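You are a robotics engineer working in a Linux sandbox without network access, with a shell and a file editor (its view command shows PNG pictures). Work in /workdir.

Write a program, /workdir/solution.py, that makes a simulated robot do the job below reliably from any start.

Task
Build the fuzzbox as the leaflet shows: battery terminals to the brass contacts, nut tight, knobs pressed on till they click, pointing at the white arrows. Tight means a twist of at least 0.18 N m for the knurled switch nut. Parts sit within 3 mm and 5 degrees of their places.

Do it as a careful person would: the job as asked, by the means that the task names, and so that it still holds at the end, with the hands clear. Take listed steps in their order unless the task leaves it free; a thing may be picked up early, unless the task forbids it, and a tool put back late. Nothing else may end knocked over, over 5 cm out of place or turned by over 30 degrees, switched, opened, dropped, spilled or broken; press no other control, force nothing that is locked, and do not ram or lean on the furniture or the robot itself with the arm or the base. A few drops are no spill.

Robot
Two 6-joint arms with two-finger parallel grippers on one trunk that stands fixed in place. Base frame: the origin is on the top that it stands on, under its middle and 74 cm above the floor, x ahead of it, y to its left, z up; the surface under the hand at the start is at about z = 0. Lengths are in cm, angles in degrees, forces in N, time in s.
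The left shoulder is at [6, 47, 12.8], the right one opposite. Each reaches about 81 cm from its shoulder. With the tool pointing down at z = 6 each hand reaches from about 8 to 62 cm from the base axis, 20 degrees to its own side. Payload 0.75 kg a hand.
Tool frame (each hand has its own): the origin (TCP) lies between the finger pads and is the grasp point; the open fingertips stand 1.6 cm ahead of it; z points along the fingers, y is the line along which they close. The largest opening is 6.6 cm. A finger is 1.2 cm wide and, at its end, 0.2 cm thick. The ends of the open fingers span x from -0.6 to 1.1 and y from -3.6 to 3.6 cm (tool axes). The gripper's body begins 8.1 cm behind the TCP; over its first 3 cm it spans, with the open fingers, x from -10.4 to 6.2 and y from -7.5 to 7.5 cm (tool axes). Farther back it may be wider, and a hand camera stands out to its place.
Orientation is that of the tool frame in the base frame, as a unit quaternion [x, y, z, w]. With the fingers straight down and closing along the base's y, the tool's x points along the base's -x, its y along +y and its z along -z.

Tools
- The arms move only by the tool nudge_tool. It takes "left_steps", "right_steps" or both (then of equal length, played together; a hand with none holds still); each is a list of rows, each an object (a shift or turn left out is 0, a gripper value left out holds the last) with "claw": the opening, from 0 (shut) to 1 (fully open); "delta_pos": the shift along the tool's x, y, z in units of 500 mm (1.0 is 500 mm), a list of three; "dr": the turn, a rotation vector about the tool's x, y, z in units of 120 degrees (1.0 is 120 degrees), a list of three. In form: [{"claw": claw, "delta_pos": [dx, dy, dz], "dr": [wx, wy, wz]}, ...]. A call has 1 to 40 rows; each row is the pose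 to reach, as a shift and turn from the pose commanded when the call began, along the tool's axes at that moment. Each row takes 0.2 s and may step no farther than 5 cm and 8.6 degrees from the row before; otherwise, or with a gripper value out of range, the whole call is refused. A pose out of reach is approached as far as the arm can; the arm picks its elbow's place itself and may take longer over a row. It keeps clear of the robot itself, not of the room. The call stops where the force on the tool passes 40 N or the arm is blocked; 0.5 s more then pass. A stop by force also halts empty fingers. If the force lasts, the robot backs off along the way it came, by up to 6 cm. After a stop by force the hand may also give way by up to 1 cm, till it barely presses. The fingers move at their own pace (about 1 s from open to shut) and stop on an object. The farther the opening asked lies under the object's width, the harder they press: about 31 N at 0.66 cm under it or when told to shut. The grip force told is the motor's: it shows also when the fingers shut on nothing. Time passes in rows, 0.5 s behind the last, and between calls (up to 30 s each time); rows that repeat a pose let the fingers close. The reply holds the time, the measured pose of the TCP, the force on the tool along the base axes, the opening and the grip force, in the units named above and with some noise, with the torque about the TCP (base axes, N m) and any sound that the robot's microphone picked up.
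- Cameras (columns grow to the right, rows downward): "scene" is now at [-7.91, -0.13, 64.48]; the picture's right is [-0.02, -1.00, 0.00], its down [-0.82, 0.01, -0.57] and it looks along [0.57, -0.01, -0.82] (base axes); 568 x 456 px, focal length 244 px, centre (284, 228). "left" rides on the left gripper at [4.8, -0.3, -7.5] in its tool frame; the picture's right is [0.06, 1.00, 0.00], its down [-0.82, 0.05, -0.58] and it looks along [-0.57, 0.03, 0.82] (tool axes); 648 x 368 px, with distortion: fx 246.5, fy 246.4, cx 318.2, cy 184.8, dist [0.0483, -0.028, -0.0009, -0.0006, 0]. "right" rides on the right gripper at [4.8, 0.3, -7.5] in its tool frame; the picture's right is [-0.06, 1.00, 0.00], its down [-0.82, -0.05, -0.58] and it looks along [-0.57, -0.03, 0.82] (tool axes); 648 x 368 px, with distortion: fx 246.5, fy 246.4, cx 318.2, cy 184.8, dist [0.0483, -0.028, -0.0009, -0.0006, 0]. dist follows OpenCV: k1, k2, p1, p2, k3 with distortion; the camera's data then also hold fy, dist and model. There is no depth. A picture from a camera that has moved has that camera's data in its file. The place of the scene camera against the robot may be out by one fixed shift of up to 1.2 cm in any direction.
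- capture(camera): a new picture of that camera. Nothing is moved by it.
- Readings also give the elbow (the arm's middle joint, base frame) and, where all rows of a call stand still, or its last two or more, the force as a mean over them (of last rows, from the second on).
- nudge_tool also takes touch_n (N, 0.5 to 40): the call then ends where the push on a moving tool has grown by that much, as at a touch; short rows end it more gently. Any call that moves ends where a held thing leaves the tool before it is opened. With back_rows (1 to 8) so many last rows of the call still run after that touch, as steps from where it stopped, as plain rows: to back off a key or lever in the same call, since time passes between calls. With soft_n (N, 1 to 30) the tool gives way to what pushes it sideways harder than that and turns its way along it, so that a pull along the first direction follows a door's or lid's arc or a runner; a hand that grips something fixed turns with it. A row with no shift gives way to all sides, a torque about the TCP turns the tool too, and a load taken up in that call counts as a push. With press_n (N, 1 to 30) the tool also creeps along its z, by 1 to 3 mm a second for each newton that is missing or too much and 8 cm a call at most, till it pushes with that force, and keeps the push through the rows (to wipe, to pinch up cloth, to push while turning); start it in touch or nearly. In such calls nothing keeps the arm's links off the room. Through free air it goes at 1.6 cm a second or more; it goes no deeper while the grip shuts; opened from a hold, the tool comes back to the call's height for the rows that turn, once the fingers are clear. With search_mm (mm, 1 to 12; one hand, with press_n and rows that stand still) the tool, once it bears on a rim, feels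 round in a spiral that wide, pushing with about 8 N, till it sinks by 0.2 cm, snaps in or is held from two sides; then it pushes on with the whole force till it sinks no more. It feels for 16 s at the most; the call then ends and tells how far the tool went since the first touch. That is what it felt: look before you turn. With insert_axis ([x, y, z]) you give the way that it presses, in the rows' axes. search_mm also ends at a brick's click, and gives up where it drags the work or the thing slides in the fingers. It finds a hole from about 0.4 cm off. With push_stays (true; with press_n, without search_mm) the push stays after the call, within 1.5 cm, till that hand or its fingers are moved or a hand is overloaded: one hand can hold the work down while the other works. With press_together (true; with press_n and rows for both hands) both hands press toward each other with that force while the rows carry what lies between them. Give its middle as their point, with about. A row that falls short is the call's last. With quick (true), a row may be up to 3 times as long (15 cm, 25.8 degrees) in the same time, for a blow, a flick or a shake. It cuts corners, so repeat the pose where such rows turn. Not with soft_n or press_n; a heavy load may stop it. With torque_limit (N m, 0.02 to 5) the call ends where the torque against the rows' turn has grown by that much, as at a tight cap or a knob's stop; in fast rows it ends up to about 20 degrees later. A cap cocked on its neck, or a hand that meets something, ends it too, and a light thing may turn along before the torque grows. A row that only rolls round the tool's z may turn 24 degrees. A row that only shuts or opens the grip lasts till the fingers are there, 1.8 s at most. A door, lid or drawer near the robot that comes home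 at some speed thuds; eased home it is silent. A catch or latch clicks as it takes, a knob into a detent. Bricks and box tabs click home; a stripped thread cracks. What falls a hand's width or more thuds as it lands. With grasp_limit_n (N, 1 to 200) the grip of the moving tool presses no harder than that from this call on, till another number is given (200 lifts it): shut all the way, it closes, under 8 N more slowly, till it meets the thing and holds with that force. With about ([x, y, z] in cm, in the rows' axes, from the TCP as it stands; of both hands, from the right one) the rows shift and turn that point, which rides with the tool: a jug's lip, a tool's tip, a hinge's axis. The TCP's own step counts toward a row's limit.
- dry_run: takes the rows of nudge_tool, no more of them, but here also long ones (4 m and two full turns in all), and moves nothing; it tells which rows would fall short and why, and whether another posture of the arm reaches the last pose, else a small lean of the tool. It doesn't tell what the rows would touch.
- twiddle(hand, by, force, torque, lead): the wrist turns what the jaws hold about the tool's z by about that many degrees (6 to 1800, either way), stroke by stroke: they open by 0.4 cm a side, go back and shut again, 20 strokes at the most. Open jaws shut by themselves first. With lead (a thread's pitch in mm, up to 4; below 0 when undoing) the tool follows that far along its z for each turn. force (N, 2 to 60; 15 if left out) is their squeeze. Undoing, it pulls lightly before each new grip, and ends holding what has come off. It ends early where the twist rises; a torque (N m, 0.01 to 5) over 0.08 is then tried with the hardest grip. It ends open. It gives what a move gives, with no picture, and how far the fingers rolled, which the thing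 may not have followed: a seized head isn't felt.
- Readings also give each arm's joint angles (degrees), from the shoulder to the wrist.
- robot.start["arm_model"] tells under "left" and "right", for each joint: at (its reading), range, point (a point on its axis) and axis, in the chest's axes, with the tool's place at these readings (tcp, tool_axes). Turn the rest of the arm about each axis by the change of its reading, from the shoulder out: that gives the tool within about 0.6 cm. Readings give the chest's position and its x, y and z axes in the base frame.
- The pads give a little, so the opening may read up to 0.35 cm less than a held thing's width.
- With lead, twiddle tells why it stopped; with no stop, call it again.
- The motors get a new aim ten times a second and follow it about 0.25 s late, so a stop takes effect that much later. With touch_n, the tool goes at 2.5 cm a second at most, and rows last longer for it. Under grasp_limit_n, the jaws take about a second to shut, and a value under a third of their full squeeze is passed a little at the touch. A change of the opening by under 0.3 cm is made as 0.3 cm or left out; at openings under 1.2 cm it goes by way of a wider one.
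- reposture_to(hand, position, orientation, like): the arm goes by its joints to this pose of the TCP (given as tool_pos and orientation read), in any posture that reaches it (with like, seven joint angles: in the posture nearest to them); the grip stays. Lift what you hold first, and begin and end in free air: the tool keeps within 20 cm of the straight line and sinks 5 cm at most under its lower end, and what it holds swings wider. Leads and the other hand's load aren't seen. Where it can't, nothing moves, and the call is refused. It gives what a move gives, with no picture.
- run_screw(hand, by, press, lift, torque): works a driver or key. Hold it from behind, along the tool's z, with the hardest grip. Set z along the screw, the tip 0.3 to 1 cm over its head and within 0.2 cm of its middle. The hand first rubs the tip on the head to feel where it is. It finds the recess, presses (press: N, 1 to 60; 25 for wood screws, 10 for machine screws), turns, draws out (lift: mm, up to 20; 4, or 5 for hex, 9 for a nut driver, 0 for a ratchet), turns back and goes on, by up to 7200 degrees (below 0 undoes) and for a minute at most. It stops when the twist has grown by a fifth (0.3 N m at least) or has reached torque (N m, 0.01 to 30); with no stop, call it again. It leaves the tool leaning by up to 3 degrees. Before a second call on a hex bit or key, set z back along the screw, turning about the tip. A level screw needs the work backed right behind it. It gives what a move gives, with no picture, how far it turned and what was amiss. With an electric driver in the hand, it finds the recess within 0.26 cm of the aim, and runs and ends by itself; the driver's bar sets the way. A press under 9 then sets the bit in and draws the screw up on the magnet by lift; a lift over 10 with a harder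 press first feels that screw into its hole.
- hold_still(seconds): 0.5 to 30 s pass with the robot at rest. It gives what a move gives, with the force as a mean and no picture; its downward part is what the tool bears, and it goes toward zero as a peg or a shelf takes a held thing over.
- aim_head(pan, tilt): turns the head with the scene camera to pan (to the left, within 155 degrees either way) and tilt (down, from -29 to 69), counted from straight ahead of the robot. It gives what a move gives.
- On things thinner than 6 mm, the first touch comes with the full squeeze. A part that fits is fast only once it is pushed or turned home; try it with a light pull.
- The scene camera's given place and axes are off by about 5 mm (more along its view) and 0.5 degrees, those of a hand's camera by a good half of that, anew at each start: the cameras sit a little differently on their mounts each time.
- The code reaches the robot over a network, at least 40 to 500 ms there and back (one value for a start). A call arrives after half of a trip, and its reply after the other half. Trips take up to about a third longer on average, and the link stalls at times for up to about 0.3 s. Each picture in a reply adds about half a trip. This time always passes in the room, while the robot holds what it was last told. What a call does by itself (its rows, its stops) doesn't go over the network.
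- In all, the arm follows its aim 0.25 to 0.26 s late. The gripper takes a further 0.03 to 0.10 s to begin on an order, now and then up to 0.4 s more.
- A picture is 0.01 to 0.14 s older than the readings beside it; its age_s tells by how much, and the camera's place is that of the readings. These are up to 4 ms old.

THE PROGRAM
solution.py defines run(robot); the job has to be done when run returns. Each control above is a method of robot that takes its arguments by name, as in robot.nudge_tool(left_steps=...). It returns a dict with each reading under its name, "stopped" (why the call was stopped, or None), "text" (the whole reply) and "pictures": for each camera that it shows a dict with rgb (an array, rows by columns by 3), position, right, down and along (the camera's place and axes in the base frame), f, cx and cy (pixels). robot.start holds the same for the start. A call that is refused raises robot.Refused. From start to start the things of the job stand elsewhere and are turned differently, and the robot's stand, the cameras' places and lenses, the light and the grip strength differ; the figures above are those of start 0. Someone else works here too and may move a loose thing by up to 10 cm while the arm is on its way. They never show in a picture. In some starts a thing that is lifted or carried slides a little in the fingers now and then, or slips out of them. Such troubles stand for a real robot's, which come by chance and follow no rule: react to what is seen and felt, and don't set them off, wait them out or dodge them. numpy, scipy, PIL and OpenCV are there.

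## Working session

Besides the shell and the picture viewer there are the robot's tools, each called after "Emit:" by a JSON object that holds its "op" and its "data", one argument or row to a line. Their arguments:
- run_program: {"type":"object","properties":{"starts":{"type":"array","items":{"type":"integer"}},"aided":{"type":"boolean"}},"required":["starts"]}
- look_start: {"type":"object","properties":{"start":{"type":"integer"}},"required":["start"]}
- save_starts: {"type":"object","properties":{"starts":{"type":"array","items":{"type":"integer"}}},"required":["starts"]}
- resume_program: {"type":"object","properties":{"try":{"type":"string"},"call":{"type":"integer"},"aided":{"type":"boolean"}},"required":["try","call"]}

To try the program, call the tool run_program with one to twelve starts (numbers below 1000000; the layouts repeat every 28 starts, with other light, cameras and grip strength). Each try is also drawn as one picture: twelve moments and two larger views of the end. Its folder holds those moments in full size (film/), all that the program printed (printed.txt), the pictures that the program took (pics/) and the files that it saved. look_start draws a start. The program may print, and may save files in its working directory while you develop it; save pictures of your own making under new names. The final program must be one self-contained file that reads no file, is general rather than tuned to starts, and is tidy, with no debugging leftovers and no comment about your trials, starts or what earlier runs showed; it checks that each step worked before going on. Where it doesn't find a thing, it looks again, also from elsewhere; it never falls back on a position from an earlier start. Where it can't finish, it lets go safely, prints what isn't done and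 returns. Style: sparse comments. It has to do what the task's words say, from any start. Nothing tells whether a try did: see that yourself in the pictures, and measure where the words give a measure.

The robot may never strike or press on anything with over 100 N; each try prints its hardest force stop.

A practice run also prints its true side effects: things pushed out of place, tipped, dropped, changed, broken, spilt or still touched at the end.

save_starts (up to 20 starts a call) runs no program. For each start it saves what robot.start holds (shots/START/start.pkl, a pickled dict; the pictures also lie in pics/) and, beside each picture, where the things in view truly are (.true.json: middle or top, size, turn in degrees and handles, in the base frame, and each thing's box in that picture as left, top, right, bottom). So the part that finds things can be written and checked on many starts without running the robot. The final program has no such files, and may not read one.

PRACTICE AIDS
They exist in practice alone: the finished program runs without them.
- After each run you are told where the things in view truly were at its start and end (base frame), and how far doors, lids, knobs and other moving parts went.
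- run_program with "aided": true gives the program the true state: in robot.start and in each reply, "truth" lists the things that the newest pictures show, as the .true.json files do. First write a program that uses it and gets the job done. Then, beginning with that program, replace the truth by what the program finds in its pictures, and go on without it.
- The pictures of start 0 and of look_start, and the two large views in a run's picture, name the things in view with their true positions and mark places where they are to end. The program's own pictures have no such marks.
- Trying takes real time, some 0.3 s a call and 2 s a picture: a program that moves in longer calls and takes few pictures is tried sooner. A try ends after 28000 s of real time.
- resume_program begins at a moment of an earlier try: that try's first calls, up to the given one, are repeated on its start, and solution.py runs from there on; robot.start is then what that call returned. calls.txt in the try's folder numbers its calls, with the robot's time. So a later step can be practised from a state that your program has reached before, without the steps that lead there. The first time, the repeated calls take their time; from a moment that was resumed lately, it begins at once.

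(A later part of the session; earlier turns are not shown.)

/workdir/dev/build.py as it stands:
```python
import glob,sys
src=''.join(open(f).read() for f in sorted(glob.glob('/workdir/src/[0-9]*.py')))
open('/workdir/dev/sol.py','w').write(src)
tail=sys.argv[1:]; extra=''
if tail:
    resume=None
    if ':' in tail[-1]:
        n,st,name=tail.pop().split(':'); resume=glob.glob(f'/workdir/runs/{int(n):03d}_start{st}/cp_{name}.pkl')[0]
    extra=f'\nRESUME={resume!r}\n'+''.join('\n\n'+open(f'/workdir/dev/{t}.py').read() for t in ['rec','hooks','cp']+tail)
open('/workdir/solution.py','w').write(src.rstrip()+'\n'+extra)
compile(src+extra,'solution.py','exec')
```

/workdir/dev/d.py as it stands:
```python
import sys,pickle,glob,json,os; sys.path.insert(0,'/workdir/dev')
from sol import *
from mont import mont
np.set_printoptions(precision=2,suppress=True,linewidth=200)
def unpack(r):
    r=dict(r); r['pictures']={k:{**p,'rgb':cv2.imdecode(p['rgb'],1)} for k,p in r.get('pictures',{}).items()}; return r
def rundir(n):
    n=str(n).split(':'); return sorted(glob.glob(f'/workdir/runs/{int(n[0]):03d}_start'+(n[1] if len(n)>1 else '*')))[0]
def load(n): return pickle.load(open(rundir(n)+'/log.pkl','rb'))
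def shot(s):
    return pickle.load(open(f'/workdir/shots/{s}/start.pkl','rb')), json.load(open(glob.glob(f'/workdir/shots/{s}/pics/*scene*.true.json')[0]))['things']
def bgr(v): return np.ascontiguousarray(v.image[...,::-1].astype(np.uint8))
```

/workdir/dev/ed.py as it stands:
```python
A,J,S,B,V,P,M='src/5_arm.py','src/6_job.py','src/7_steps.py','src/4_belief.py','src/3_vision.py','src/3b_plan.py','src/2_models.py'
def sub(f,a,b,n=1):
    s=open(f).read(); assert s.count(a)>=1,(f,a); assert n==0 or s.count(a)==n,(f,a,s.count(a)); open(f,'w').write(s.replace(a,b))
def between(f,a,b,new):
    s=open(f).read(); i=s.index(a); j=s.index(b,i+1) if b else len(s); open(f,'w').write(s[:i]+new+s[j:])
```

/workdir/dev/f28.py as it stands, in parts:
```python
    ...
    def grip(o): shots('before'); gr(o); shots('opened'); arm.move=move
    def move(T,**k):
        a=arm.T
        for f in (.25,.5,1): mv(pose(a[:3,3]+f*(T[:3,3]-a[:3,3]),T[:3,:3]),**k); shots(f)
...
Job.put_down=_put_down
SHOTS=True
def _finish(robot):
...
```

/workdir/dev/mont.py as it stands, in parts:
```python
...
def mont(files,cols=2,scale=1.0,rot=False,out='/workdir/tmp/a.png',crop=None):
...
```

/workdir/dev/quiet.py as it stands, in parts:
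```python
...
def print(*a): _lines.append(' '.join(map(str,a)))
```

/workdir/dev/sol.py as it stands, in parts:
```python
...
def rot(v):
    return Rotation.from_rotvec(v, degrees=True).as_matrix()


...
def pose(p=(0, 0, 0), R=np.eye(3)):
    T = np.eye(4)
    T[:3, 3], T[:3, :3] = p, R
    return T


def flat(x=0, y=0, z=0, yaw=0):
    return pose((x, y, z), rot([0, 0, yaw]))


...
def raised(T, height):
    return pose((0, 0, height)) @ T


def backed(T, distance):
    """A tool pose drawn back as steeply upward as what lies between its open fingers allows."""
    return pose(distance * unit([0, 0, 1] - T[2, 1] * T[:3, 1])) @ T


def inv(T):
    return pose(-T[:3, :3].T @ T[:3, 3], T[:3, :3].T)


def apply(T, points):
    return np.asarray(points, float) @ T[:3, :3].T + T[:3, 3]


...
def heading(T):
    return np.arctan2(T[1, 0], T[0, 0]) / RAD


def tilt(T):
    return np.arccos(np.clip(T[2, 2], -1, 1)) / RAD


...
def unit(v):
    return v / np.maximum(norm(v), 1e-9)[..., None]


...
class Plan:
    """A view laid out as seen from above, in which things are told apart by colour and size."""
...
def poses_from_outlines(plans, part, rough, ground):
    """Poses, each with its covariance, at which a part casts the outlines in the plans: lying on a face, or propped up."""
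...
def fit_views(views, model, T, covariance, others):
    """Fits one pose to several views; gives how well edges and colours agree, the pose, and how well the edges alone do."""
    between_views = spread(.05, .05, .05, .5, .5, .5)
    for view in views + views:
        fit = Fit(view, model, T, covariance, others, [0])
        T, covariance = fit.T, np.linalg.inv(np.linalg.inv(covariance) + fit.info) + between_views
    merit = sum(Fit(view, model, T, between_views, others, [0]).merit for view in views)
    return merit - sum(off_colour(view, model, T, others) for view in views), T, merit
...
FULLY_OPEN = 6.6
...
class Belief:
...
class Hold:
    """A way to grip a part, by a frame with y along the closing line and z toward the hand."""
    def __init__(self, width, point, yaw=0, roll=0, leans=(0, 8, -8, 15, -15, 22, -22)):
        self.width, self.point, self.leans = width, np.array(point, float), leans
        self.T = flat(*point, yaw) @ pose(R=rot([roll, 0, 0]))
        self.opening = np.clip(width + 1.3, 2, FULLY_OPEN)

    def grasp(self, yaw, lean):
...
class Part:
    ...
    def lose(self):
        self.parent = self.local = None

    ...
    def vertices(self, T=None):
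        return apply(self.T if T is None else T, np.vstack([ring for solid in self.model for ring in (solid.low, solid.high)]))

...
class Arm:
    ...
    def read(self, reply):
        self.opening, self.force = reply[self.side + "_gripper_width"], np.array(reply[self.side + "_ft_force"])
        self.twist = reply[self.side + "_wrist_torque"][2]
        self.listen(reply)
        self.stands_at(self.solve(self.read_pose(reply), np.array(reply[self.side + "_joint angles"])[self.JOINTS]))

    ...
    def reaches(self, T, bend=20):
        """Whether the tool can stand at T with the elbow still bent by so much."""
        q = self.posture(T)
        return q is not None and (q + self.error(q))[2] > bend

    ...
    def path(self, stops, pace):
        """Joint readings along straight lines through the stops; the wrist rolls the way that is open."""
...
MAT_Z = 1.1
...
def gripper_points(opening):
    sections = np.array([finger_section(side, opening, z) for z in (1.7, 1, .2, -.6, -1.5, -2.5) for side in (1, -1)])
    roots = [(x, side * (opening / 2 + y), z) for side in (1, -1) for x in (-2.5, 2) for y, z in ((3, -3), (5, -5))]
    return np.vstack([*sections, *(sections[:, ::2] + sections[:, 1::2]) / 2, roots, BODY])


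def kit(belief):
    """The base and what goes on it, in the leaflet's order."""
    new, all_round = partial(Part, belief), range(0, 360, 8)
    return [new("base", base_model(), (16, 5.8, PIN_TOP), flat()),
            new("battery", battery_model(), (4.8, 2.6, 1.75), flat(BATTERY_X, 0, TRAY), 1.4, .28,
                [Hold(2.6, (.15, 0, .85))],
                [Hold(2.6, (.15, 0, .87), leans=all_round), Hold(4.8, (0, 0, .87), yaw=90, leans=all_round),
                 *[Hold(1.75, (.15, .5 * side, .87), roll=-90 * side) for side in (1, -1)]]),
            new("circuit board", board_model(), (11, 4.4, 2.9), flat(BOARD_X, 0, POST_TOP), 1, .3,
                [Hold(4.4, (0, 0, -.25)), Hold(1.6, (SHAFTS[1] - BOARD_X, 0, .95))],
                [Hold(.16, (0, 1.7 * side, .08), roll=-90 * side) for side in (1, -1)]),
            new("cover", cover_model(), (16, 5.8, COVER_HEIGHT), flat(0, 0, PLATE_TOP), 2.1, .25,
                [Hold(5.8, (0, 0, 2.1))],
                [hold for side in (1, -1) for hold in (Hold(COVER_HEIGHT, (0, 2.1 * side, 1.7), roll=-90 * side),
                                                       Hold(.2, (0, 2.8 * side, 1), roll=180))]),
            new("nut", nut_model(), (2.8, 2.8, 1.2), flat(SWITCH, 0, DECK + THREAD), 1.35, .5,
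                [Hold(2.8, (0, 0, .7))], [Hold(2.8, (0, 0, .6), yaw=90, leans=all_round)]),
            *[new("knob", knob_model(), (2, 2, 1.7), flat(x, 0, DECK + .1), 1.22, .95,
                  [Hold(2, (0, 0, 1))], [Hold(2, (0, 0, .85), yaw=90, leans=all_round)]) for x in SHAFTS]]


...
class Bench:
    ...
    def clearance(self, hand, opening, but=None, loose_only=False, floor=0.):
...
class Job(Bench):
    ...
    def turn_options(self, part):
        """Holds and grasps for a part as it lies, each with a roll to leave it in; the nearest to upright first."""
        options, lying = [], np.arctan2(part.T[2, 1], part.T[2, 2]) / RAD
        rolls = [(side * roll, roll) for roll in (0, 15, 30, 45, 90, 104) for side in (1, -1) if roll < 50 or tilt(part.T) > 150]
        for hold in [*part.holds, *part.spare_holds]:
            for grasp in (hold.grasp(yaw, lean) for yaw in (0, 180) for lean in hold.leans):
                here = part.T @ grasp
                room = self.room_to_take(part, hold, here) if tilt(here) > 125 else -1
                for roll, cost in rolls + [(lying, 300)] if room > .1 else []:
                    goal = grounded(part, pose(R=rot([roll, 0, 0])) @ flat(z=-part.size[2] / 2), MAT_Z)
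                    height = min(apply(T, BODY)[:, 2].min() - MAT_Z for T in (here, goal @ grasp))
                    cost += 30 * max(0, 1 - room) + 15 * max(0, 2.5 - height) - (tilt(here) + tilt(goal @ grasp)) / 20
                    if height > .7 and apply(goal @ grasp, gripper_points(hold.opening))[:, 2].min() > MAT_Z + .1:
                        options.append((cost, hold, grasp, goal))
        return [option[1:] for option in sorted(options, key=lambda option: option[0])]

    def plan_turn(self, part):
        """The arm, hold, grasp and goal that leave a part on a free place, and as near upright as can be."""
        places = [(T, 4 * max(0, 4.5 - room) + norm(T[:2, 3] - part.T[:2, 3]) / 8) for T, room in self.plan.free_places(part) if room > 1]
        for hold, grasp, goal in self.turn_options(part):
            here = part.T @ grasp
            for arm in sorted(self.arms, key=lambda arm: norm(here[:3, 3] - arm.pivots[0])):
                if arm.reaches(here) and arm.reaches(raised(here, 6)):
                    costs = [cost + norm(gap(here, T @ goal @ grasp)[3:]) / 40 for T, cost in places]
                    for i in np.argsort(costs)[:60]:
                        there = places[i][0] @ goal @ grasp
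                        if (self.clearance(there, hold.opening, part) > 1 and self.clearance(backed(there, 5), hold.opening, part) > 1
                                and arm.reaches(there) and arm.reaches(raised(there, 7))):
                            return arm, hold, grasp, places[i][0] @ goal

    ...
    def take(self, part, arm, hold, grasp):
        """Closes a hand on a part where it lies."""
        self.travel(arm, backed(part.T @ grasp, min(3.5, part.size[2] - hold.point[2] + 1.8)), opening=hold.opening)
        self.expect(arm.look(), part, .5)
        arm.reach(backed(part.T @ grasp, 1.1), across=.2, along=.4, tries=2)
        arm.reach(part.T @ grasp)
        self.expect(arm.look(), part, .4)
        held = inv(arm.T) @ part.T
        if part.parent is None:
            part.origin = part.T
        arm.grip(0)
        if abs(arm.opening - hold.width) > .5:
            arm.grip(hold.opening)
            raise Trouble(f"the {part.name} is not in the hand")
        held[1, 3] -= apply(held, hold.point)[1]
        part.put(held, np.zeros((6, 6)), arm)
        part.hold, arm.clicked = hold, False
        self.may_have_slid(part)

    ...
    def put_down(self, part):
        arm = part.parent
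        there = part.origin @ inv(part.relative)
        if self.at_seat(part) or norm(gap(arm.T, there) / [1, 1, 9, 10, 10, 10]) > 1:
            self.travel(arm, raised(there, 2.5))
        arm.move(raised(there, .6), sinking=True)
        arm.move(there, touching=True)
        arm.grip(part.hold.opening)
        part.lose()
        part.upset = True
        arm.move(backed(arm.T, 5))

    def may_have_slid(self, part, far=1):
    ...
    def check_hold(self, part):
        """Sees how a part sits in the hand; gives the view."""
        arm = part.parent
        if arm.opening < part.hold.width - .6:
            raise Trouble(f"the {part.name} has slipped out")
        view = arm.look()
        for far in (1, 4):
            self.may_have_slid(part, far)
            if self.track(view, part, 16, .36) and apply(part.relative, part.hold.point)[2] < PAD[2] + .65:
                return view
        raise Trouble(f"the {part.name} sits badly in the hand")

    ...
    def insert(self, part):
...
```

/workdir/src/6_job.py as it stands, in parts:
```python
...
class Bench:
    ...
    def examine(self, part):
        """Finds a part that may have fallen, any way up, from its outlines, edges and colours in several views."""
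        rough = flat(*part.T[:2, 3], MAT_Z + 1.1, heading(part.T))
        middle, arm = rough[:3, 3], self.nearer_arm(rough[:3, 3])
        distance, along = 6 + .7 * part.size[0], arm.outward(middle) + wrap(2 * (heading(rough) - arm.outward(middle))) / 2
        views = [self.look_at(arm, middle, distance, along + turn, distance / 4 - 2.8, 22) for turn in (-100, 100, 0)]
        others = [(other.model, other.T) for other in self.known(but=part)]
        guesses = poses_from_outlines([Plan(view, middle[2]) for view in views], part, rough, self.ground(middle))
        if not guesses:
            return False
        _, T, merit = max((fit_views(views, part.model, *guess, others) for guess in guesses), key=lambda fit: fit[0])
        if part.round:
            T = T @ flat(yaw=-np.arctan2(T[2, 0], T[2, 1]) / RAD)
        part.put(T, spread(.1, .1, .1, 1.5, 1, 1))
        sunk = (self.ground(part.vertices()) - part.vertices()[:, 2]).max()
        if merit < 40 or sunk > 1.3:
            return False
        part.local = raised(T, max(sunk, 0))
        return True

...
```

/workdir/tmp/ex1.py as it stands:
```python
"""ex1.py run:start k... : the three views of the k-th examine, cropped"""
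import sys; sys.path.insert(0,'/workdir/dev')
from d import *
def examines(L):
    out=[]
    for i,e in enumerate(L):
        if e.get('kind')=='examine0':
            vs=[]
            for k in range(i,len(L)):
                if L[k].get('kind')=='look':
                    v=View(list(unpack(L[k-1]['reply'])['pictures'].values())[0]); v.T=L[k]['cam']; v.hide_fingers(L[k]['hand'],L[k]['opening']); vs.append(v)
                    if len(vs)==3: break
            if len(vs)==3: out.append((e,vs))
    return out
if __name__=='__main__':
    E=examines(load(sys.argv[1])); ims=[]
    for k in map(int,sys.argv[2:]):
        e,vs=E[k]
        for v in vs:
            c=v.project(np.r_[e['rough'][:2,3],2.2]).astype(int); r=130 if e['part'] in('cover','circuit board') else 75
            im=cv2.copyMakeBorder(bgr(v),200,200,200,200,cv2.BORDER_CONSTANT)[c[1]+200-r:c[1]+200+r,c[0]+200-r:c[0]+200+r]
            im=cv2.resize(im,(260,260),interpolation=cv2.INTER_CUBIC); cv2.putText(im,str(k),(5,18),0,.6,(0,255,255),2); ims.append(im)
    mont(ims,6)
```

```bash
cd /workdir && grep -E "EXAMINE|trouble|Trace|Error" runs/040_start5/dev.txt | cut -c1-150; python3 - <<'EOF'
import sys; sys.path.insert(0,'/workdir/tmp')
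from ex1 import *
E=examines(load('40:5')); parts=kit(Belief())
e,vs=E[0]; part=parts[3]; others=[(p.model,T) for p,T in zip(parts,e['all']) if T is not None and p is not part]
rough=flat(*e['rough'][:2,3],2.2,heading(e['rough'])); print(rough[:3,3])
for T,C in poses_from_outlines([Plan(v,2.2) for v in vs],part,rough,0):
    m,T,k=fit_views(vs,part.model,T,C,others); print('%.0f %.0f'%(m,k),T[:3,3],T[2,:3],'%.2f'%part.vertices(T)[:,2].min())
EOF
python3 tmp/ex1.py 40:5 0
```

```text
EXAMINE cover False [9.92 6.21 3.57] yaw 96 up [ 0.    0.03 -1.  ]
trouble: the cover is not where it was
trouble: the cover is not where it was
[10.27  5.54  2.2 ]
-504 26 [10.13  6.09 -0.26] [-0.04 -0.    1.  ] -0.58
-20 38 [9.92 6.21 3.57] [ 0.    0.03 -1.  ] 0.08
-30 40 [9.96 5.85 3.54] [ 0.   -0.03 -1.  ] 0.04
-641 -87 [10.26  5.99 -0.13] [ 0.01 -0.06  1.  ] -0.40
-522 -49 [9.18 6.17 2.66] [-0.01  1.    0.06] -0.30
-527 -51 [12.75  6.96  2.91] [-0.   -1.    0.02] 0.03
-532 -57 [12.71  7.04  2.94] [-0.01  1.    0.03] -0.02
-488 -18 [9.15 5.89 2.45] [ 0.01 -1.    0.02] -0.51
-601 -54 [ 9.5   5.97 -0.59] [-0.11 -0.21  0.97] -2.05
-48 34 [9.87 5.96 3.47] [ 0.   -0.1  -0.99] -0.19
-44 36 [9.87 5.98 3.47] [ 0.    0.1  -0.99] -0.19
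-575 -25 [ 9.9   6.17 -0.02] [0.02 0.27 0.96] -0.90
-687 -118 [9.98 6.06 0.65] [-0.14  0.49  0.86] -1.89
-112 6 [10.76  6.36  2.91] [-0.08 -0.27 -0.96] -1.68
-109 6 [10.73  6.35  2.9 ] [ 0.07  0.28 -0.96] -1.60
-597 -103 [9.46 6.17 0.19] [-0.1  -0.5   0.86] -2.03
```

View /workdir/tmp/a.png

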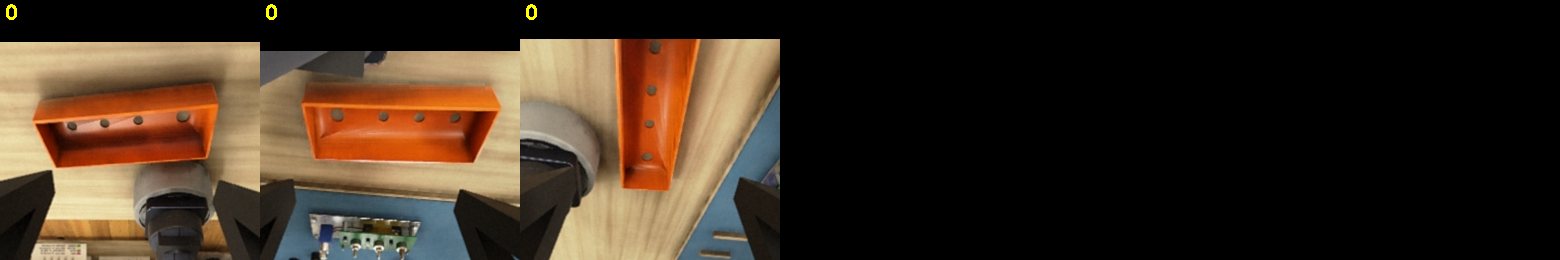

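```bash
cd /workdir && sed -i 's/if merit < 40 or sunk > 1.3:/if merit < 15 or sunk > 1.3:/' src/6_job.py && python3 dev/build.py quiet f28 x11
```

```text
(no output)
```

Emit:
{"op": "resume_program", "data": {
  "try": "028_start5",
  "call": 100
}}

```text
start 5: the program ran to its end; ended at 319 s after 85 calls; force stops 0; side effects: none; picture: runs/041_start5/film.png
truly, at the start (base frame, cm): yellow pedal battery middle [42.9, 26.2, 2.0], turned -51.0 degrees; fuzz circuit board middle [26.5, -17.0, 3.6], turned -90.0 degrees; orange pedal cover middle [28.6, 27.3, 2.8], turned -73.0 degrees; knurled switch nut middle [38.6, 12.2, 1.7], turned 146.0 degrees; black pedal knob middle [37.7, -4.0, 2.0], turned -99.0 degrees; black pedal knob middle [40.7, -8.5, 2.0], turned 178.0 degrees; black pedal knob middle [42.9, -17.9, 2.0], turned 84.0 degrees; pedal base middle [27.5, 4.0, 4.1], turned -90.0 degrees; pedal parts board middle [34.0, 4.0, 1.1], turned -90.0 degrees; fuzzbox leaflet middle [59.9, 3.5, 13.3], turned -91.0 degrees; teal t-shirt middle [59.2, -34.8, 4.4], its own corners (two of the hem, then the upper outer ends) [[49.8, -35.6, 0.3], [60.2, -32.9, 0.2], [51.1, -47.6, 1.2], [52.3, -28.8, 0.1]], the middle of its top edge [70.2, -38.0, 0.5], 12% lying open
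truly, at the end (base frame, cm): fuzz circuit board middle [27.5, 6.0, 5.0], turned -90.0 degrees; orange pedal cover middle [36.2, 18.2, 2.8], turned 28.0 degrees; knurled switch nut middle [38.6, 12.2, 1.7], turned 146.0 degrees; black pedal knob middle [37.7, -4.0, 2.0], turned -99.0 degrees; black pedal knob middle [40.7, -8.5, 2.0], turned 178.0 degrees; black pedal knob middle [42.9, -17.9, 2.0], turned 84.0 degrees; pedal base middle [27.5, 4.0, 4.1], turned -90.0 degrees; teal t-shirt middle [59.2, -34.8, 4.4], its own corners (two of the hem, then the upper outer ends) [[49.8, -35.6, 0.3], [60.2, -32.9, 0.2], [51.1, -47.6, 1.2], [52.3, -28.8, 0.1]], the middle of its top edge [70.2, -38.0, 0.5], 12% lying open; pedal parts board middle [34.0, 4.0, 1.1], turned -90.0 degrees
TURN cov l w0.2 1>76 t179>104 goal [36; trouble: stopped in row 5 (left hand):; TURN cov l w0.2 2>76 t178>104 goal [33; trouble: stopped in row 18 (left hand)
```

```bash
cd /workdir && grep -vE "^  \[" runs/041_start5/dev.txt | cut -c1-200 | sed -n 7,60p; cat dev/multi.py
```

```text
TURN cov l w0.2 1>76 t179>104 goal [36.57 22.82  4.66]
[112] t=206.9 L  [12.99  5.87  7.21] y-86 err [-0.13 -0.08 -0.16] [-0.1 -0.  -0.3] f [-0.5  5.7 -1.2] w 2.0   
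[114] t=208.5 L  [12.9   5.85  5.29] y-86 err [-0.1   0.09 -0.18] [0.1 0.3 0.1] f [ 0.7 -2.1  1.7] w 2.0   
[115] t=209.8 Ls [12.9   5.85  4.69] y-86 err [-0.07  0.02 -0.12] [0.1 0.1 0.1] f [ 0.3 -0.8  2.6] w 2.0   
[116] t=210.9 Ls [12.94  5.85  3.59] y-86 err [0.11 0.05 0.13] [-0.1 -0.  -0. ] f [ 0.1 -2.   2.7] w 2.0   
[118] L grip 0.0 -> 0.23 f [0.7 1.5 1. ]  
[119] t=214.4 L  [13.06  5.94  5.63] y-86 err [ 0.26  0.1  -0.32] [ 0.6 -0.   0.3] f [-0.8  1.3 -5.6] w 0.23   
  hold cover pad at [-0.01  0.03 -0.23] up [0. 0. 1.]
[121] t=217.1 L  [36.63 22.42  9.95] y-120 err [-21.58 -15.2    2.48] [15.7 68.7 26.8] f [-0.9  3.  -0.6] w 0.0  stopped in row 5 (left hand): the held thing left the tool; the commanded pose is now t
trouble: stopped in row 5 (left hand): the held thing left the tool; the commanded pose is now the measured one
[124] L RESYNC [36.86 22.18 10.88]
[124] t=224.6 L  [36.63 22.42  9.95] y-120 err [ 0.23 -0.24  0.93] [-1.7 -1.2 -0.4] f [-1.7  1.8 -2.7] w 0.0   
[125] t=226.0 Ls [36.63 22.42  8.05] y-120 err [ 0.17 -0.12  0.55] [-0.5 -0.9 -0.2] f [ 0.7 -1.4  3.4] w 0.0   
[126] t=227.2 Lt [36.63 22.42  7.45] y-120 err [ 0.08 -0.05  0.43] [-0.2 -0.7 -0.2] f [ 1.2 -1.   2.4] w 0.0   
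SHOT before 128
[129] L grip 2.0 -> 2.0 f [ 0.1  1.2 -4.3]  
SHOT opened 131
[132] t=231.1 L  [35.64 23.02  8.12] y-120 err [ 0.15 -0.16  0.55] [-0.5 -0.8 -0. ] f [ 2.4 -2.9 -4. ] w 2.0   
SHOT 0.25 134
[135] t=233.0 L  [34.62 23.66  8.41] y-120 err [0.15 0.   0.33] [-0.3 -0.7  0.1] f [ 3.3 -2.4 -4.7] w 2.0   
SHOT 0.5 137
[138] t=235.1 L  [32.56 24.96  8.99] y-120 err [ 0.22 -0.14  0.05] [ 0.1 -0.6  0.1] f [ 3.2 -2.6 -4.9] w 2.0   
SHOT 1 140
[142] t=241.9 L  [27. 35. 20.] y-30 err [ 0.05 -0.25  0.09] [-0.2 -0.  -0.2] f [-3.6  0.5 -2.7] w 2.0   
[145] t=249.7 L  [21.78  5.85 17.59] y174 err [-0.14 -0.14 -0.13] [ 0.1  0.2 -0.1] f [-4.7  6.5 -3. ] w 2.0   
[146] L grip 6.6 -> 6.61 f [ 1.5 -1.6  0.6]  
[149] t=259.3 L  [ 6.39  4.78 17.59] y14 err [ 0.01 -0.15 -0.14] [-0.1 -0.  -0.3] f [ 1.   6.5 -2.5] w 6.61   
[151] t=263.9 L  [13.45 14.48 17.59] y-86 err [-0.04  0.06 -0.17] [ 0.1 -0.1 -0.1] f [ 0.3 -5.   1.6] w 6.61   
EXAMINE cover True [13.53  7.2   3.78] yaw 94 up [ 0.02  0.02 -1.  ]
TURN cov l w0.2 2>76 t178>104 goal [33.18 23.43  4.66]
[153] t=279.9 L  [10.68  6.67  7.41] y-86 err [-0.05  0.03 -0.16] [ 0.  -0.1  0.2] f [-0.2  5.9 -0.5] w 1.97   
[155] t=281.6 Ls [10.67  6.68  4.99] y-86 err [ 0.15  0.14 -0.07] [ 0.2 -0.1 -0.1] f [-0.3 -2.   2.3] w 1.97   
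[156] t=282.7 Ls [10.67  6.68  4.99] y-86 err [ 0.06 -0.04 -0.02] [-0.  -0.2  0.2] f [ 0.5  5.2 -0.2] w 1.97   
[157] t=283.9 Ls [10.69  6.68  3.89] y-86 err [-0.14  0.13 -0.1 ] [ 0.2  0.3 -0.2] f [ 0.1 -2.3  2.6] w 1.97   
[158] t=285.0 Ls [10.69  6.68  3.89] y-86 err [ 0.   -0.34  0.11] [-0.3  0.1 -0.2] f [-1.2  5.8  0.2] w 1.97   
[159] t=286.2 Ls [10.69  6.68  3.89] y-86 err [-0.01 -0.01  0.  ] [0.6 0.1 0.3] f [ 0.1 -0.9  1.7] w 1.97   
[161] L grip 0.0 -> 0.23 f [-0.5  3.   0. ]  
[162] t=289.7 L  [10.68  6.69  5.92] y-86 err [-0.    0.11 -0.22] [ 0.6 -0.   0.1] f [ 0.4  0.7 -4.6] w 0.23   
  hold cover pad at [-0.01  0.03 -0.41] up [-0.03 -0.02  1.  ]
[165] t=299.4 L  [33.55 23.53 10.01] y28 err [ 0.09 -0.02  0.17] [-0.1 -0.1  0.2] f [ 0.4  0.9 -0.1] w 0.0  stopped in row 18 (left hand): the held thing left the tool; the commanded pose is now the m
trouble: stopped in row 18 (left hand): the held thing left the tool; the commanded pose is now the measured one
[168] L RESYNC [33.37 23.56 10.44]
[168] t=304.1 L  [33.55 23.53 10.01] y28 err [-0.18  0.03  0.42] [-0.7 -0.5 -0.2] f [ 0.3  0.3 -3.8] w 0.0   
[169] t=305.3 Ls [33.55 23.53  8.11] y28 err [ 0.01 -0.04  0.07] [-0.  -0.1  0. ] f [0.3 0.2 3. ] w 0.0   
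[170] t=306.4 Lt [33.55 23.53  7.51] y28 err [-0.03 -0.01  0.08] [-0.2  0.1 -0.1] f [-0.8 -0.9  2.8] w 0.0   
SHOT before 172
[173] L grip 2.0 -> 2.0 f [-1.7  1.  -3. ]  
SHOT opened 175
[176] t=310.3 L  [32.99 24.6   7.88] y28 err [ 0.26 -0.1   0.23] [-0.2 -0.3  0.1] f [ 4.  -1.5 -3.7] w 2.0   
SHOT 0.25 178
[179] t=312.1 L  [32.4  25.65  8.2 ] y28 err [ 0.07 -0.    0.17] [-0.3 -0.2 -0.1] f [ 3.2 -1.1 -4.2] w 2.0   
SHOT 0.5 181
[182] t=314.0 L  [31.22 27.76  8.86] y28 err [ 0.12 -0.05  0.02] [-0.4 -0.3  0. ] f [ 4.  -1.4 -4.9] w 2.0   
SHOT 1 184
"""multi.py [-s S] [-k x0 y0 x1 y1] [-c C] [-p] run:start/n ..."""
import sys; sys.path.insert(0,'/workdir/dev')
from d import *
import argparse
a=argparse.ArgumentParser(); a.add_argument('n',nargs='+'); a.add_argument('-c',type=int,default=3); a.add_argument('-s',type=float,default=1.); a.add_argument('-k',type=int,nargs=4); a.add_argument('-p',action='store_true'); a=a.parse_args()
ims=[]; Ls={}
for w in a.n:
    r,n=w.split('/'); n=int(n); L=Ls.setdefault(r,None) or load(r); Ls[r]=L
    e=[e for e in L if e.get('n',0)>=n and e['name']=='capture'][0]; n=e['n']; w=f'{r}/{n}'; im=list(unpack(e['reply'])['pictures'].values())[0]['rgb'][...,::-1]
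    im=cv2.resize(np.ascontiguousarray(im),None,fx=a.s,fy=a.s,interpolation=cv2.INTER_CUBIC)
    for f in L:
        if f.get('n')==n and f.get('kind')=='fit' and not a.p:
            for p,h in zip(f['uv'],f['found']): cv2.circle(im,tuple(np.round(((p+.5)*a.s-.5)*16).astype(int)),12,(0,255,0) if h else (0,0,255),-1,cv2.LINE_AA,4)
    if a.k: im=im[int(a.k[1]*a.s):int(a.k[3]*a.s),int(a.k[0]*a.s):int(a.k[2]*a.s)].copy()
    cv2.putText(im,w,(5,18),0,.6,(0,255,255),2); ims.append(im)
mont(ims,a.c)
```

```bash
cd /workdir && cat > tmp/e14.py <<'EOF'
import sys; sys.path.insert(0,'/workdir/dev')
from ed import *
sub(J,'Hold(.2, (0, 2.8 * side, 1), roll=180)','Hold(.2, (0, 2.8 * side, 1.7), roll=180)')
sub(B,'''        self.opening = np.clip(width + 1.3, 2, FULLY_OPEN)
''','''        self.opening, self.least = np.clip(width + 1.3, 2, FULLY_OPEN), max(width - .6, width / 3)
''')
sub(S,'if abs(arm.opening - hold.width) > .5:','if not hold.least < arm.opening < hold.width + .5:')
sub(S,'arm.opening < part.hold.width - .6','arm.opening < part.hold.least',2)
EOF
python3 tmp/e14.py; python3 dev/build.py quiet f28 x11
```

```text
(no output)
```

Emit:
{"op": "resume_program", "data": {
  "try": "028_start5",
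  "call": 100
}}

```text
start 5: the program ran to its end; ended at 895 s after 388 calls; force stops 0; side effects: none; picture: runs/042_start5/film.png
truly, at the start (base frame, cm): yellow pedal battery middle [42.9, 26.2, 2.0], turned -51.0 degrees; fuzz circuit board middle [26.5, -17.0, 3.6], turned -90.0 degrees; orange pedal cover middle [28.6, 27.3, 2.8], turned -73.0 degrees; knurled switch nut middle [38.6, 12.2, 1.7], turned 146.0 degrees; black pedal knob middle [37.7, -4.0, 2.0], turned -99.0 degrees; black pedal knob middle [40.7, -8.5, 2.0], turned 178.0 degrees; black pedal knob middle [42.9, -17.9, 2.0], turned 84.0 degrees; pedal base middle [27.5, 4.0, 4.1], turned -90.0 degrees; pedal parts board middle [34.0, 4.0, 1.1], turned -90.0 degrees; fuzzbox leaflet middle [59.9, 3.5, 13.3], turned -91.0 degrees; teal t-shirt middle [59.2, -34.8, 4.4], its own corners (two of the hem, then the upper outer ends) [[49.8, -35.6, 0.3], [60.2, -32.9, 0.2], [51.1, -47.6, 1.2], [52.3, -28.8, 0.1]], the middle of its top edge [70.2, -38.0, 0.5], 12% lying open
truly, at the end (base frame, cm): fuzz circuit board middle [27.5, 5.9, 5.0], turned -90.0 degrees; orange pedal cover middle [31.2, 22.2, 4.0], turned -59.0 degrees; knurled switch nut middle [38.6, 12.2, 1.7], turned 146.0 degrees; black pedal knob middle [37.7, -4.0, 2.0], turned -99.0 degrees; black pedal knob middle [40.7, -8.5, 2.0], turned 178.0 degrees; black pedal knob middle [42.9, -17.9, 2.0], turned 84.0 degrees; pedal base middle [27.5, 4.0, 4.1], turned -90.0 degrees; teal t-shirt middle [59.2, -34.8, 4.4], its own corners (two of the hem, then the upper outer ends) [[49.8, -35.6, 0.3], [60.2, -32.9, 0.2], [51.1, -47.6, 1.2], [52.3, -28.8, 0.1]], the middle of its top edge [70.2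, -38.0, 0.5], 12% lying open; pedal parts board middle [34.0, 4.0, 1.1], turned -90.0 degrees
TURN cov l w0.2 1>76 t179>104 goal [36; TURN cov l w0.2 1>76 t179>104 goal [31; TURN cov l w3.4 0>60 t90>30 goal [33.5; TURN cov l w0.2 1>76 t179>104 goal [33; TURN cov l w0.2 2>76 t178>104 goal [31; trouble: the cover doesn't come to lie; TURN cov l w3.4 1>60 t91>30 goal [30.7; TURN cov l w0.2 1>76 t179>104 goal [31; TURN cov l w0.2 2>76 t178>104 goal [36; TURN cov l w0.2 6>76 t174>104 goal [36;
```

```bash
cd /workdir && grep -E "^SHOT|^TURN" runs/042_start5/dev.txt | head -18 | tr '\n' ';' | cut -c1-600; cat > tmp/sh.py <<'EOF'
import sys; sys.path.insert(0,'/workdir/dev')
from d import *
r=sys.argv[1]; L=load(r); T=open(rundir(r)+'/dev.txt').read().split('\n'); ns=[int(l.split()[-1]) for l in T if l.startswith('SHOT')]
ims=[]
for k in map(int,sys.argv[2:]):
  for d in (1,0):
    for n in ns[5*k:5*k+5]:
        e=[e for e in L if e.get('n')==n-d and e['name']=='capture'][0]; im=list(unpack(e['reply'])['pictures'].values())[0]['rgb'][...,::-1]
        im=im[130:280,120:320] if d else im[30:330,124:524]
        ims.append(cv2.resize(np.ascontiguousarray(im),(300,225),interpolation=cv2.INTER_CUBIC))
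mont(ims,5)
EOF
python3 tmp/sh.py 42:5 0 2
```

```text
TURN cov l w0.2 1>76 t179>104 goal [36.57 22.82  4.66];SHOT before 126;SHOT opened 129;SHOT 0.25 132;SHOT 0.5 135;SHOT 1 138;TURN cov l w0.2 1>76 t179>104 goal [31.43 22.82  4.66];SHOT before 165;SHOT opened 168;SHOT 0.25 171;SHOT 0.5 174;SHOT 1 177;TURN cov l w3.4 0>60 t90>30 goal [33.58 24.74  2.53];SHOT before 203;SHOT opened 206;SHOT 0.25 209;SHOT 0.5 212;SHOT 1 215;
```

View /workdir/tmp/a.png

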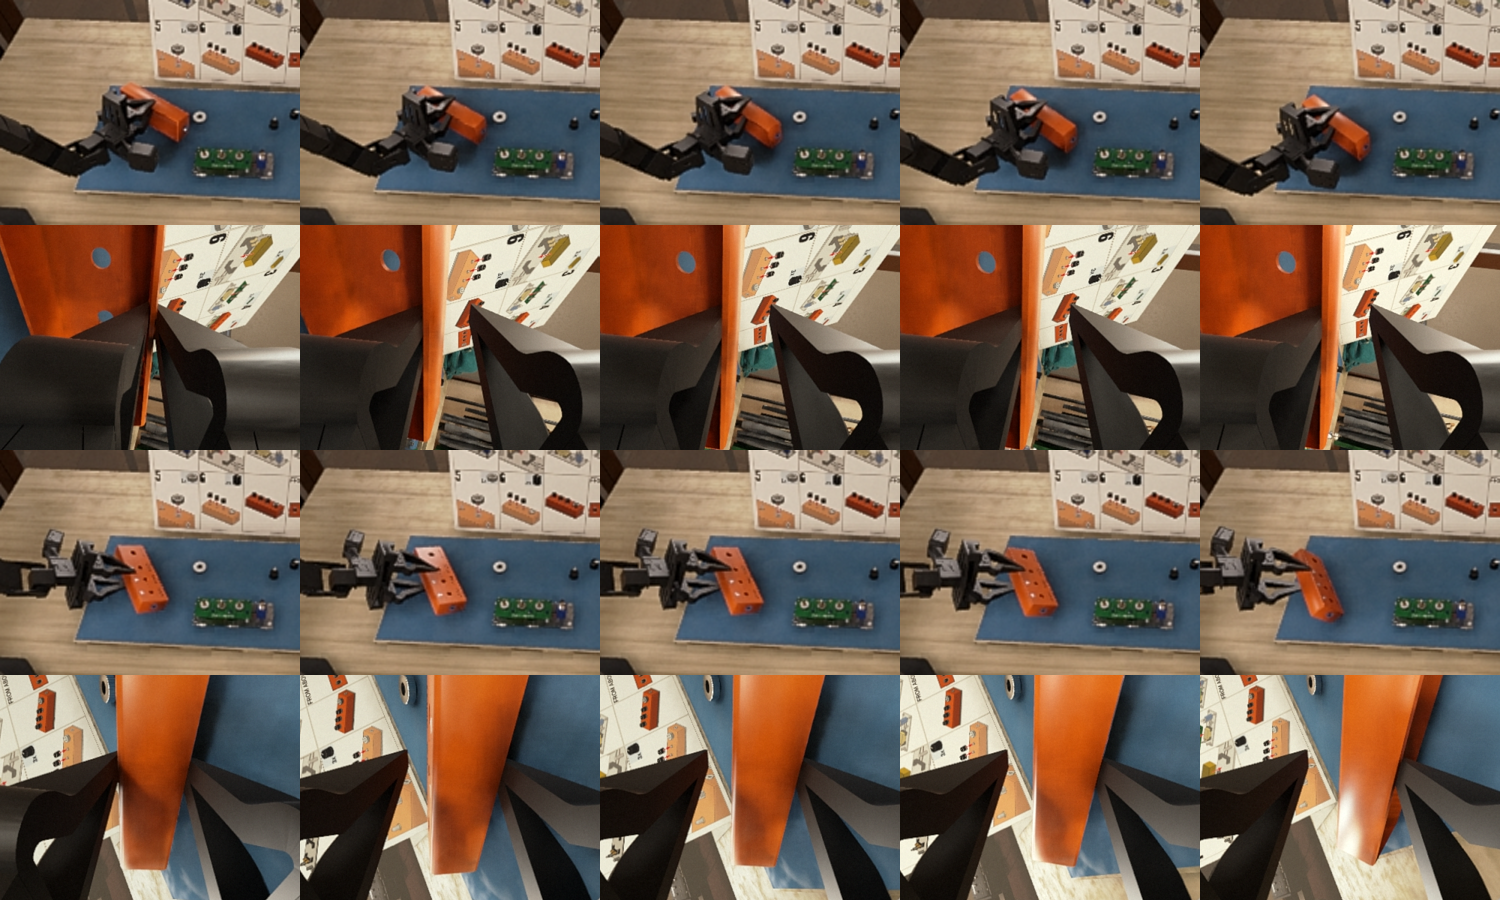

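```bash
cd /workdir && cat > tmp/e15.py <<'EOF'
import sys; sys.path.insert(0,'/workdir/dev')
from ed import *
sub(S,'''        arm.grip(part.hold.opening)
        part.lose()
        part.upset = True
        arm.move(backed(arm.T, 5))
''','''        under = np.sign(arm.T[2, 1]) * (abs(arm.T[2, 1]) > .5)
        borne = under and tilt(part.T) < 60
        arm.grip(FULLY_OPEN if under else part.hold.opening)
        part.lose()
        part.upset = True
        if borne:  # it rests on the lower finger, which has to be tipped for it to slide off
            tip = pose((0, -under * FULLY_OPEN / 2, 1.7))
            tipped = arm.T @ tip @ pose(R=rot([25 * under, 0, 0])) @ inv(tip)
            arm.move(tipped, pose(-3 * unit(arm.T[:3, 2] * [1, 1, 0])) @ tipped)
        arm.move(backed(arm.T, 6))
''')
sub(S,'apply(goal @ grasp, gripper_points(hold.opening))[:, 2].min() > MAT_Z + .1','apply(goal @ grasp, gripper_points(FULLY_OPEN))[:, 2].min() > MAT_Z + .1')
sub(S,'''                        if (self.clearance(there, hold.opening, part) > 1 and self.clearance(backed(there, 5), hold.opening, part) > 1
                                and arm.reaches(there) and arm.reaches(raised(there, 7))):''','''                        if (all(self.clearance(T, FULLY_OPEN, part) > 1 and arm.reaches(T) for T in (there, backed(there, 6)))
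                                and arm.reaches(raised(there, 7))):''')
EOF
python3 tmp/e15.py; sed -i 's/^SHOTS=True/SHOTS=False/' dev/f28.py; python3 dev/build.py quiet f28 x11
```

```text
(no output)
```

Emit:
{"op": "resume_program", "data": {
  "try": "028_start5",
  "call": 100
}}

```text
start 5: the program ran to its end; ended at 672 s after 225 calls; force stops 0; side effects: none; picture: runs/043_start5/film.png
truly, at the start (base frame, cm): yellow pedal battery middle [42.9, 26.2, 2.0], turned -51.0 degrees; fuzz circuit board middle [26.5, -17.0, 3.6], turned -90.0 degrees; orange pedal cover middle [28.6, 27.3, 2.8], turned -73.0 degrees; knurled switch nut middle [38.6, 12.2, 1.7], turned 146.0 degrees; black pedal knob middle [37.7, -4.0, 2.0], turned -99.0 degrees; black pedal knob middle [40.7, -8.5, 2.0], turned 178.0 degrees; black pedal knob middle [42.9, -17.9, 2.0], turned 84.0 degrees; pedal base middle [27.5, 4.0, 4.1], turned -90.0 degrees; pedal parts board middle [34.0, 4.0, 1.1], turned -90.0 degrees; fuzzbox leaflet middle [59.9, 3.5, 13.3], turned -91.0 degrees; teal t-shirt middle [59.2, -34.8, 4.4], its own corners (two of the hem, then the upper outer ends) [[49.8, -35.6, 0.3], [60.2, -32.9, 0.2], [51.1, -47.6, 1.2], [52.3, -28.8, 0.1]], the middle of its top edge [70.2, -38.0, 0.5], 12% lying open
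truly, at the end (base frame, cm): fuzz circuit board middle [27.5, 6.0, 5.0], turned -90.0 degrees; orange pedal cover middle [33.7, 23.6, 2.8], turned -30.0 degrees; knurled switch nut middle [38.6, 12.2, 1.7], turned 146.0 degrees; black pedal knob middle [37.7, -4.0, 2.0], turned -99.0 degrees; black pedal knob middle [40.7, -8.5, 2.0], turned 178.0 degrees; black pedal knob middle [42.9, -17.9, 2.0], turned 84.0 degrees; pedal base middle [27.5, 4.0, 4.1], turned -90.0 degrees; teal t-shirt middle [59.2, -34.8, 4.4], its own corners (two of the hem, then the upper outer ends) [[49.8, -35.6, 0.3], [60.2, -32.9, 0.2], [51.1, -47.6, 1.2], [52.3, -28.8, 0.1]], the middle of its top edge [70.2, -38.0, 0.5], 12% lying open; pedal parts board middle [34.0, 4.0, 1.1], turned -90.0 degrees
TURN cov l w0.2 2>2 t178>178 goal [34.; TURN cov l w0.2 1>0 t179>180 goal [34.; TURN cov l w0.2 1>0 t179>180 goal [34.; TURN cov l w0.2 1>0 t179>180 goal [34.; TURN cov l w0.2 1>0 t179>180 goal [34.; trouble: the cover doesn't come to lie; TURN cov l w0.2 1>0 t179>180 goal [34.; TURN cov l w0.2 2>1 t178>179 goal [34.; TURN cov l w0.2 2>1 t178>179 goal [34.; TURN cov l w0.2 1>0 t179>180 goal [34.;
```

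Emit:
{"op": "resume_program", "data": {
  "try": "028_start3",
  "call": 39
}}

```text
start 3: the program ran to its end; ended at 170 s after 60 calls; force stops 0; side effects: none; picture: runs/044_start3/film.png
truly, at the start (base frame, cm): yellow pedal battery middle [34.8, 23.9, 2.0], turned -5.0 degrees; fuzz circuit board middle [26.5, -17.0, 3.6], turned -90.0 degrees; orange pedal cover middle [36.8, 31.0, 2.8], turned 7.0 degrees; knurled switch nut middle [42.3, 11.8, 1.7], turned 36.0 degrees; black pedal knob middle [43.3, -5.4, 2.0], turned -110.0 degrees; black pedal knob middle [38.3, -10.2, 2.0], turned 147.0 degrees; black pedal knob middle [41.5, -14.6, 2.0], turned 125.0 degrees; pedal base middle [27.5, 4.0, 4.1], turned -90.0 degrees; pedal parts board middle [34.0, 4.0, 1.1], turned -90.0 degrees; fuzzbox leaflet middle [58.5, 4.0, 13.3], turned -90.0 degrees; teal t-shirt middle [59.2, -34.8, 4.4], its own corners (two of the hem, then the upper outer ends) [[49.8, -35.6, 0.3], [60.2, -32.9, 0.2], [51.1, -47.6, 1.2], [52.3, -28.8, 0.1]], the middle of its top edge [70.2, -38.0, 0.5], 12% lying open
truly, at the end (base frame, cm): yellow pedal battery middle [27.5, 6.4, 2.9], turned -90.0 degrees; fuzz circuit board middle [26.5, -17.0, 3.6], turned -90.0 degrees; orange pedal cover middle [36.8, 31.0, 2.8], turned 7.0 degrees; knurled switch nut middle [42.3, 11.8, 1.7], turned 36.0 degrees; black pedal knob middle [43.3, -5.4, 2.0], turned -110.0 degrees; black pedal knob middle [38.3, -10.2, 2.0], turned 147.0 degrees; black pedal knob middle [41.5, -14.6, 2.0], turned 125.0 degrees; pedal base middle [27.5, 4.0, 4.1], turned -90.0 degrees; pedal parts board middle [34.0, 4.0, 1.1], turned -90.0 degrees; fuzzbox leaflet middle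 [58.5, 4.0, 13.3], turned -90.0 degrees; teal t-shirt middle [59.2, -34.8, 4.4], its own corners (two of the hem, then the upper outer ends) [[49.8, -35.6, 0.3], [60.2, -32.9, 0.2], [51.1, -47.6, 1.2], [52.3, -28.8, 0.1]], the middle of its top edge [70.2, -38.0, 0.5], 12% lying open
TURN bat l w4.8 38>8 t30>0 goal [36.  ; DONE
```

Emit:
{"op": "resume_program", "data": {
  "try": "028_start6",
  "call": 40
}}

```text
start 6: the program ran to its end; ended at 226 s after 83 calls; force stops 0; side effects: none; picture: runs/045_start6/film.png
truly, at the start (base frame, cm): yellow pedal battery middle [34.9, 27.3, 2.0], turned 15.0 degrees; fuzz circuit board middle [26.5, -17.0, 3.6], turned -90.0 degrees; orange pedal cover middle [27.5, 24.5, 2.8], turned -94.0 degrees; knurled switch nut middle [40.4, 12.9, 1.7], turned 79.0 degrees; black pedal knob middle [37.5, -2.0, 2.0], turned -65.0 degrees; black pedal knob middle [42.2, -7.8, 2.0], turned -28.0 degrees; black pedal knob middle [40.3, -15.6, 2.0], turned 36.0 degrees; pedal base middle [27.5, 4.0, 4.1], turned -90.0 degrees; pedal parts board middle [34.0, 4.0, 1.1], turned -90.0 degrees; fuzzbox leaflet middle [60.5, -0.4, 13.3], turned -90.0 degrees; teal t-shirt middle [59.2, -34.8, 4.4], its own corners (two of the hem, then the upper outer ends) [[49.8, -35.6, 0.3], [60.2, -32.9, 0.2], [51.1, -47.6, 1.2], [52.3, -28.8, 0.1]], the middle of its top edge [70.2, -38.0, 0.5], 12% lying open
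truly, at the end (base frame, cm): yellow pedal battery middle [27.6, 6.4, 3.0], turned -90.0 degrees; fuzz circuit board middle [26.5, -17.0, 3.6], turned -90.0 degrees; orange pedal cover middle [34.0, 27.9, 2.8], turned 180.0 degrees; knurled switch nut middle [40.4, 12.9, 1.7], turned 79.0 degrees; black pedal knob middle [42.2, -7.8, 2.0], turned -28.0 degrees; black pedal knob middle [40.3, -15.6, 2.0], turned 36.0 degrees; pedal base middle [27.5, 4.0, 4.1], turned -90.0 degrees; pedal parts board middle [34.0, 4.0, 1.1], turned -90.0 degrees; fuzzbox leaflet middle [60.5, -0.4, 13.3], turned -90.0 degrees; teal t-shirt middle [59.2, -34.8, 4.4], its own corners (two of the hem, then the upper outer ends) [[49.8, -35.6, 0.3], [60.2, -32.9, 0.2], [51.1, -47.6, 1.2], [52.3, -28.8, 0.1]], the middle of its top edge [70.2, -38.0, 0.5], 12% lying open
TURN bat none; TURN cov l w5.8 0>0 t0>0 goal [34.  28; TURN bat l w4.8 17>42 t89>30 goal [32.; DONE
```

```bash
cd /workdir && cat > tmp/e16.py <<'EOF'
import sys; sys.path.insert(0,'/workdir/dev')
from ed import *
sub(B,'''        self.opening, self.least = np.clip(width + 1.3, 2, FULLY_OPEN), max(width - .6, width / 3)
''','''        self.least = max(width - .6, width / 3)
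        self.opening, self.wide = np.clip([width + 1.3, width + 4.2], 2, FULLY_OPEN)
''')
sub(S,'arm.grip(FULLY_OPEN if under else part.hold.opening)','arm.grip(part.hold.wide if under else part.hold.opening)')
sub(S,'tip = pose((0, -under * FULLY_OPEN / 2, 1.7))','tip = pose((0, -under * arm.opening / 2, 1.7))')
sub(S,'apply(goal @ grasp, gripper_points(FULLY_OPEN))','apply(goal @ grasp, gripper_points(hold.wide))')
sub(S,'self.clearance(T, FULLY_OPEN, part) > 1 and','self.clearance(T, hold.wide, part) > 1 and')
EOF
python3 tmp/e16.py; python3 dev/build.py quiet f28 x11
```

```text
(no output)
```

Emit:
{"op": "resume_program", "data": {
  "try": "028_start5",
  "call": 100
}}

```text
start 5: the program ran to its end; ended at 348 s after 84 calls; force stops 0; side effects: none; picture: runs/046_start5/film.png
truly, at the start (base frame, cm): yellow pedal battery middle [42.9, 26.2, 2.0], turned -51.0 degrees; fuzz circuit board middle [26.5, -17.0, 3.6], turned -90.0 degrees; orange pedal cover middle [28.6, 27.3, 2.8], turned -73.0 degrees; knurled switch nut middle [38.6, 12.2, 1.7], turned 146.0 degrees; black pedal knob middle [37.7, -4.0, 2.0], turned -99.0 degrees; black pedal knob middle [40.7, -8.5, 2.0], turned 178.0 degrees; black pedal knob middle [42.9, -17.9, 2.0], turned 84.0 degrees; pedal base middle [27.5, 4.0, 4.1], turned -90.0 degrees; pedal parts board middle [34.0, 4.0, 1.1], turned -90.0 degrees; fuzzbox leaflet middle [59.9, 3.5, 13.3], turned -91.0 degrees; teal t-shirt middle [59.2, -34.8, 4.4], its own corners (two of the hem, then the upper outer ends) [[49.8, -35.6, 0.3], [60.2, -32.9, 0.2], [51.1, -47.6, 1.2], [52.3, -28.8, 0.1]], the middle of its top edge [70.2, -38.0, 0.5], 12% lying open
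truly, at the end (base frame, cm): fuzz circuit board middle [27.5, 6.0, 5.0], turned -90.0 degrees; orange pedal cover middle [27.6, 4.0, 3.4], turned -90.0 degrees; knurled switch nut middle [38.6, 12.2, 1.7], turned 146.0 degrees; black pedal knob middle [37.7, -4.0, 2.0], turned -99.0 degrees; black pedal knob middle [42.9, -17.9, 2.0], turned 84.0 degrees; pedal base middle [27.5, 4.0, 4.1], turned -90.0 degrees; pedal parts board middle [34.0, 4.0, 1.1], turned -90.0 degrees; fuzzbox leaflet middle [59.9, 3.5, 13.3], turned -91.0 degrees; teal t-shirt middle [59.2, -34.8, 4.4], its own corners (two of the hem, then the upper outer ends) [[49.8, -35.6, 0.3], [60.2, -32.9, 0.2], [51.1, -47.6, 1.2], [52.3, -28.8, 0.1]], the middle of its top edge [70.2, -38.0, 0.5], 12% lying open
TURN cov l w0.2 1>76 t179>104 goal [36; TURN cov l w3.4 1>45 t89>45 goal [34. ; DONE
```

Emit:
{"op": "resume_program", "data": {
  "try": "028_start10",
  "call": 66
}}

```text
start 10: the program ran to its end; ended at 155 s after 32 calls; force stops 0; side effects: none; picture: runs/047_start10/film.png
truly, at the start (base frame, cm): yellow pedal battery middle [42.1, 14.5, 2.0], turned -114.0 degrees; fuzz circuit board middle [26.5, -17.0, 3.6], turned -90.0 degrees; orange pedal cover middle [22.2, 19.1, 2.8], turned -5.0 degrees; knurled switch nut middle [35.3, 11.8, 1.7], turned -167.0 degrees; black pedal knob middle [39.3, -3.3, 2.0], turned 112.0 degrees; black pedal knob middle [43.2, -5.3, 2.0], turned 175.0 degrees; black pedal knob middle [42.3, -15.9, 2.0], turned 78.0 degrees; pedal base middle [27.5, 4.0, 4.1], turned -90.0 degrees; pedal parts board middle [34.0, 4.0, 1.1], turned -90.0 degrees; fuzzbox leaflet middle [59.6, 0.8, 13.3], turned -93.0 degrees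; teal t-shirt middle [59.2, -34.8, 4.4], its own corners (two of the hem, then the upper outer ends) [[49.8, -35.6, 0.3], [60.2, -32.9, 0.2], [51.1, -47.6, 1.2], [52.3, -28.8, 0.1]], the middle of its top edge [70.2, -38.0, 0.5], 12% lying open
truly, at the end (base frame, cm): yellow pedal battery middle [27.6, 6.4, 2.7], turned -90.0 degrees; fuzz circuit board middle [27.6, 5.9, 5.0], turned -90.0 degrees; orange pedal cover middle [22.2, 19.1, 2.8], turned -5.0 degrees; knurled switch nut middle [35.3, 11.8, 1.7], turned -167.0 degrees; black pedal knob middle [39.3, -3.3, 2.0], turned 112.0 degrees; black pedal knob middle [43.2, -5.3, 2.0], turned 175.0 degrees; black pedal knob middle [42.3, -15.9, 2.0], turned 78.0 degrees; pedal base middle [27.5, 4.0, 4.1], turned -90.0 degrees; pedal parts board middle [34.0, 4.0, 1.1], turned -90.0 degrees; fuzzbox leaflet middle [59.6, 0.8, 13.3], turned -93.0 degrees
DONE
```

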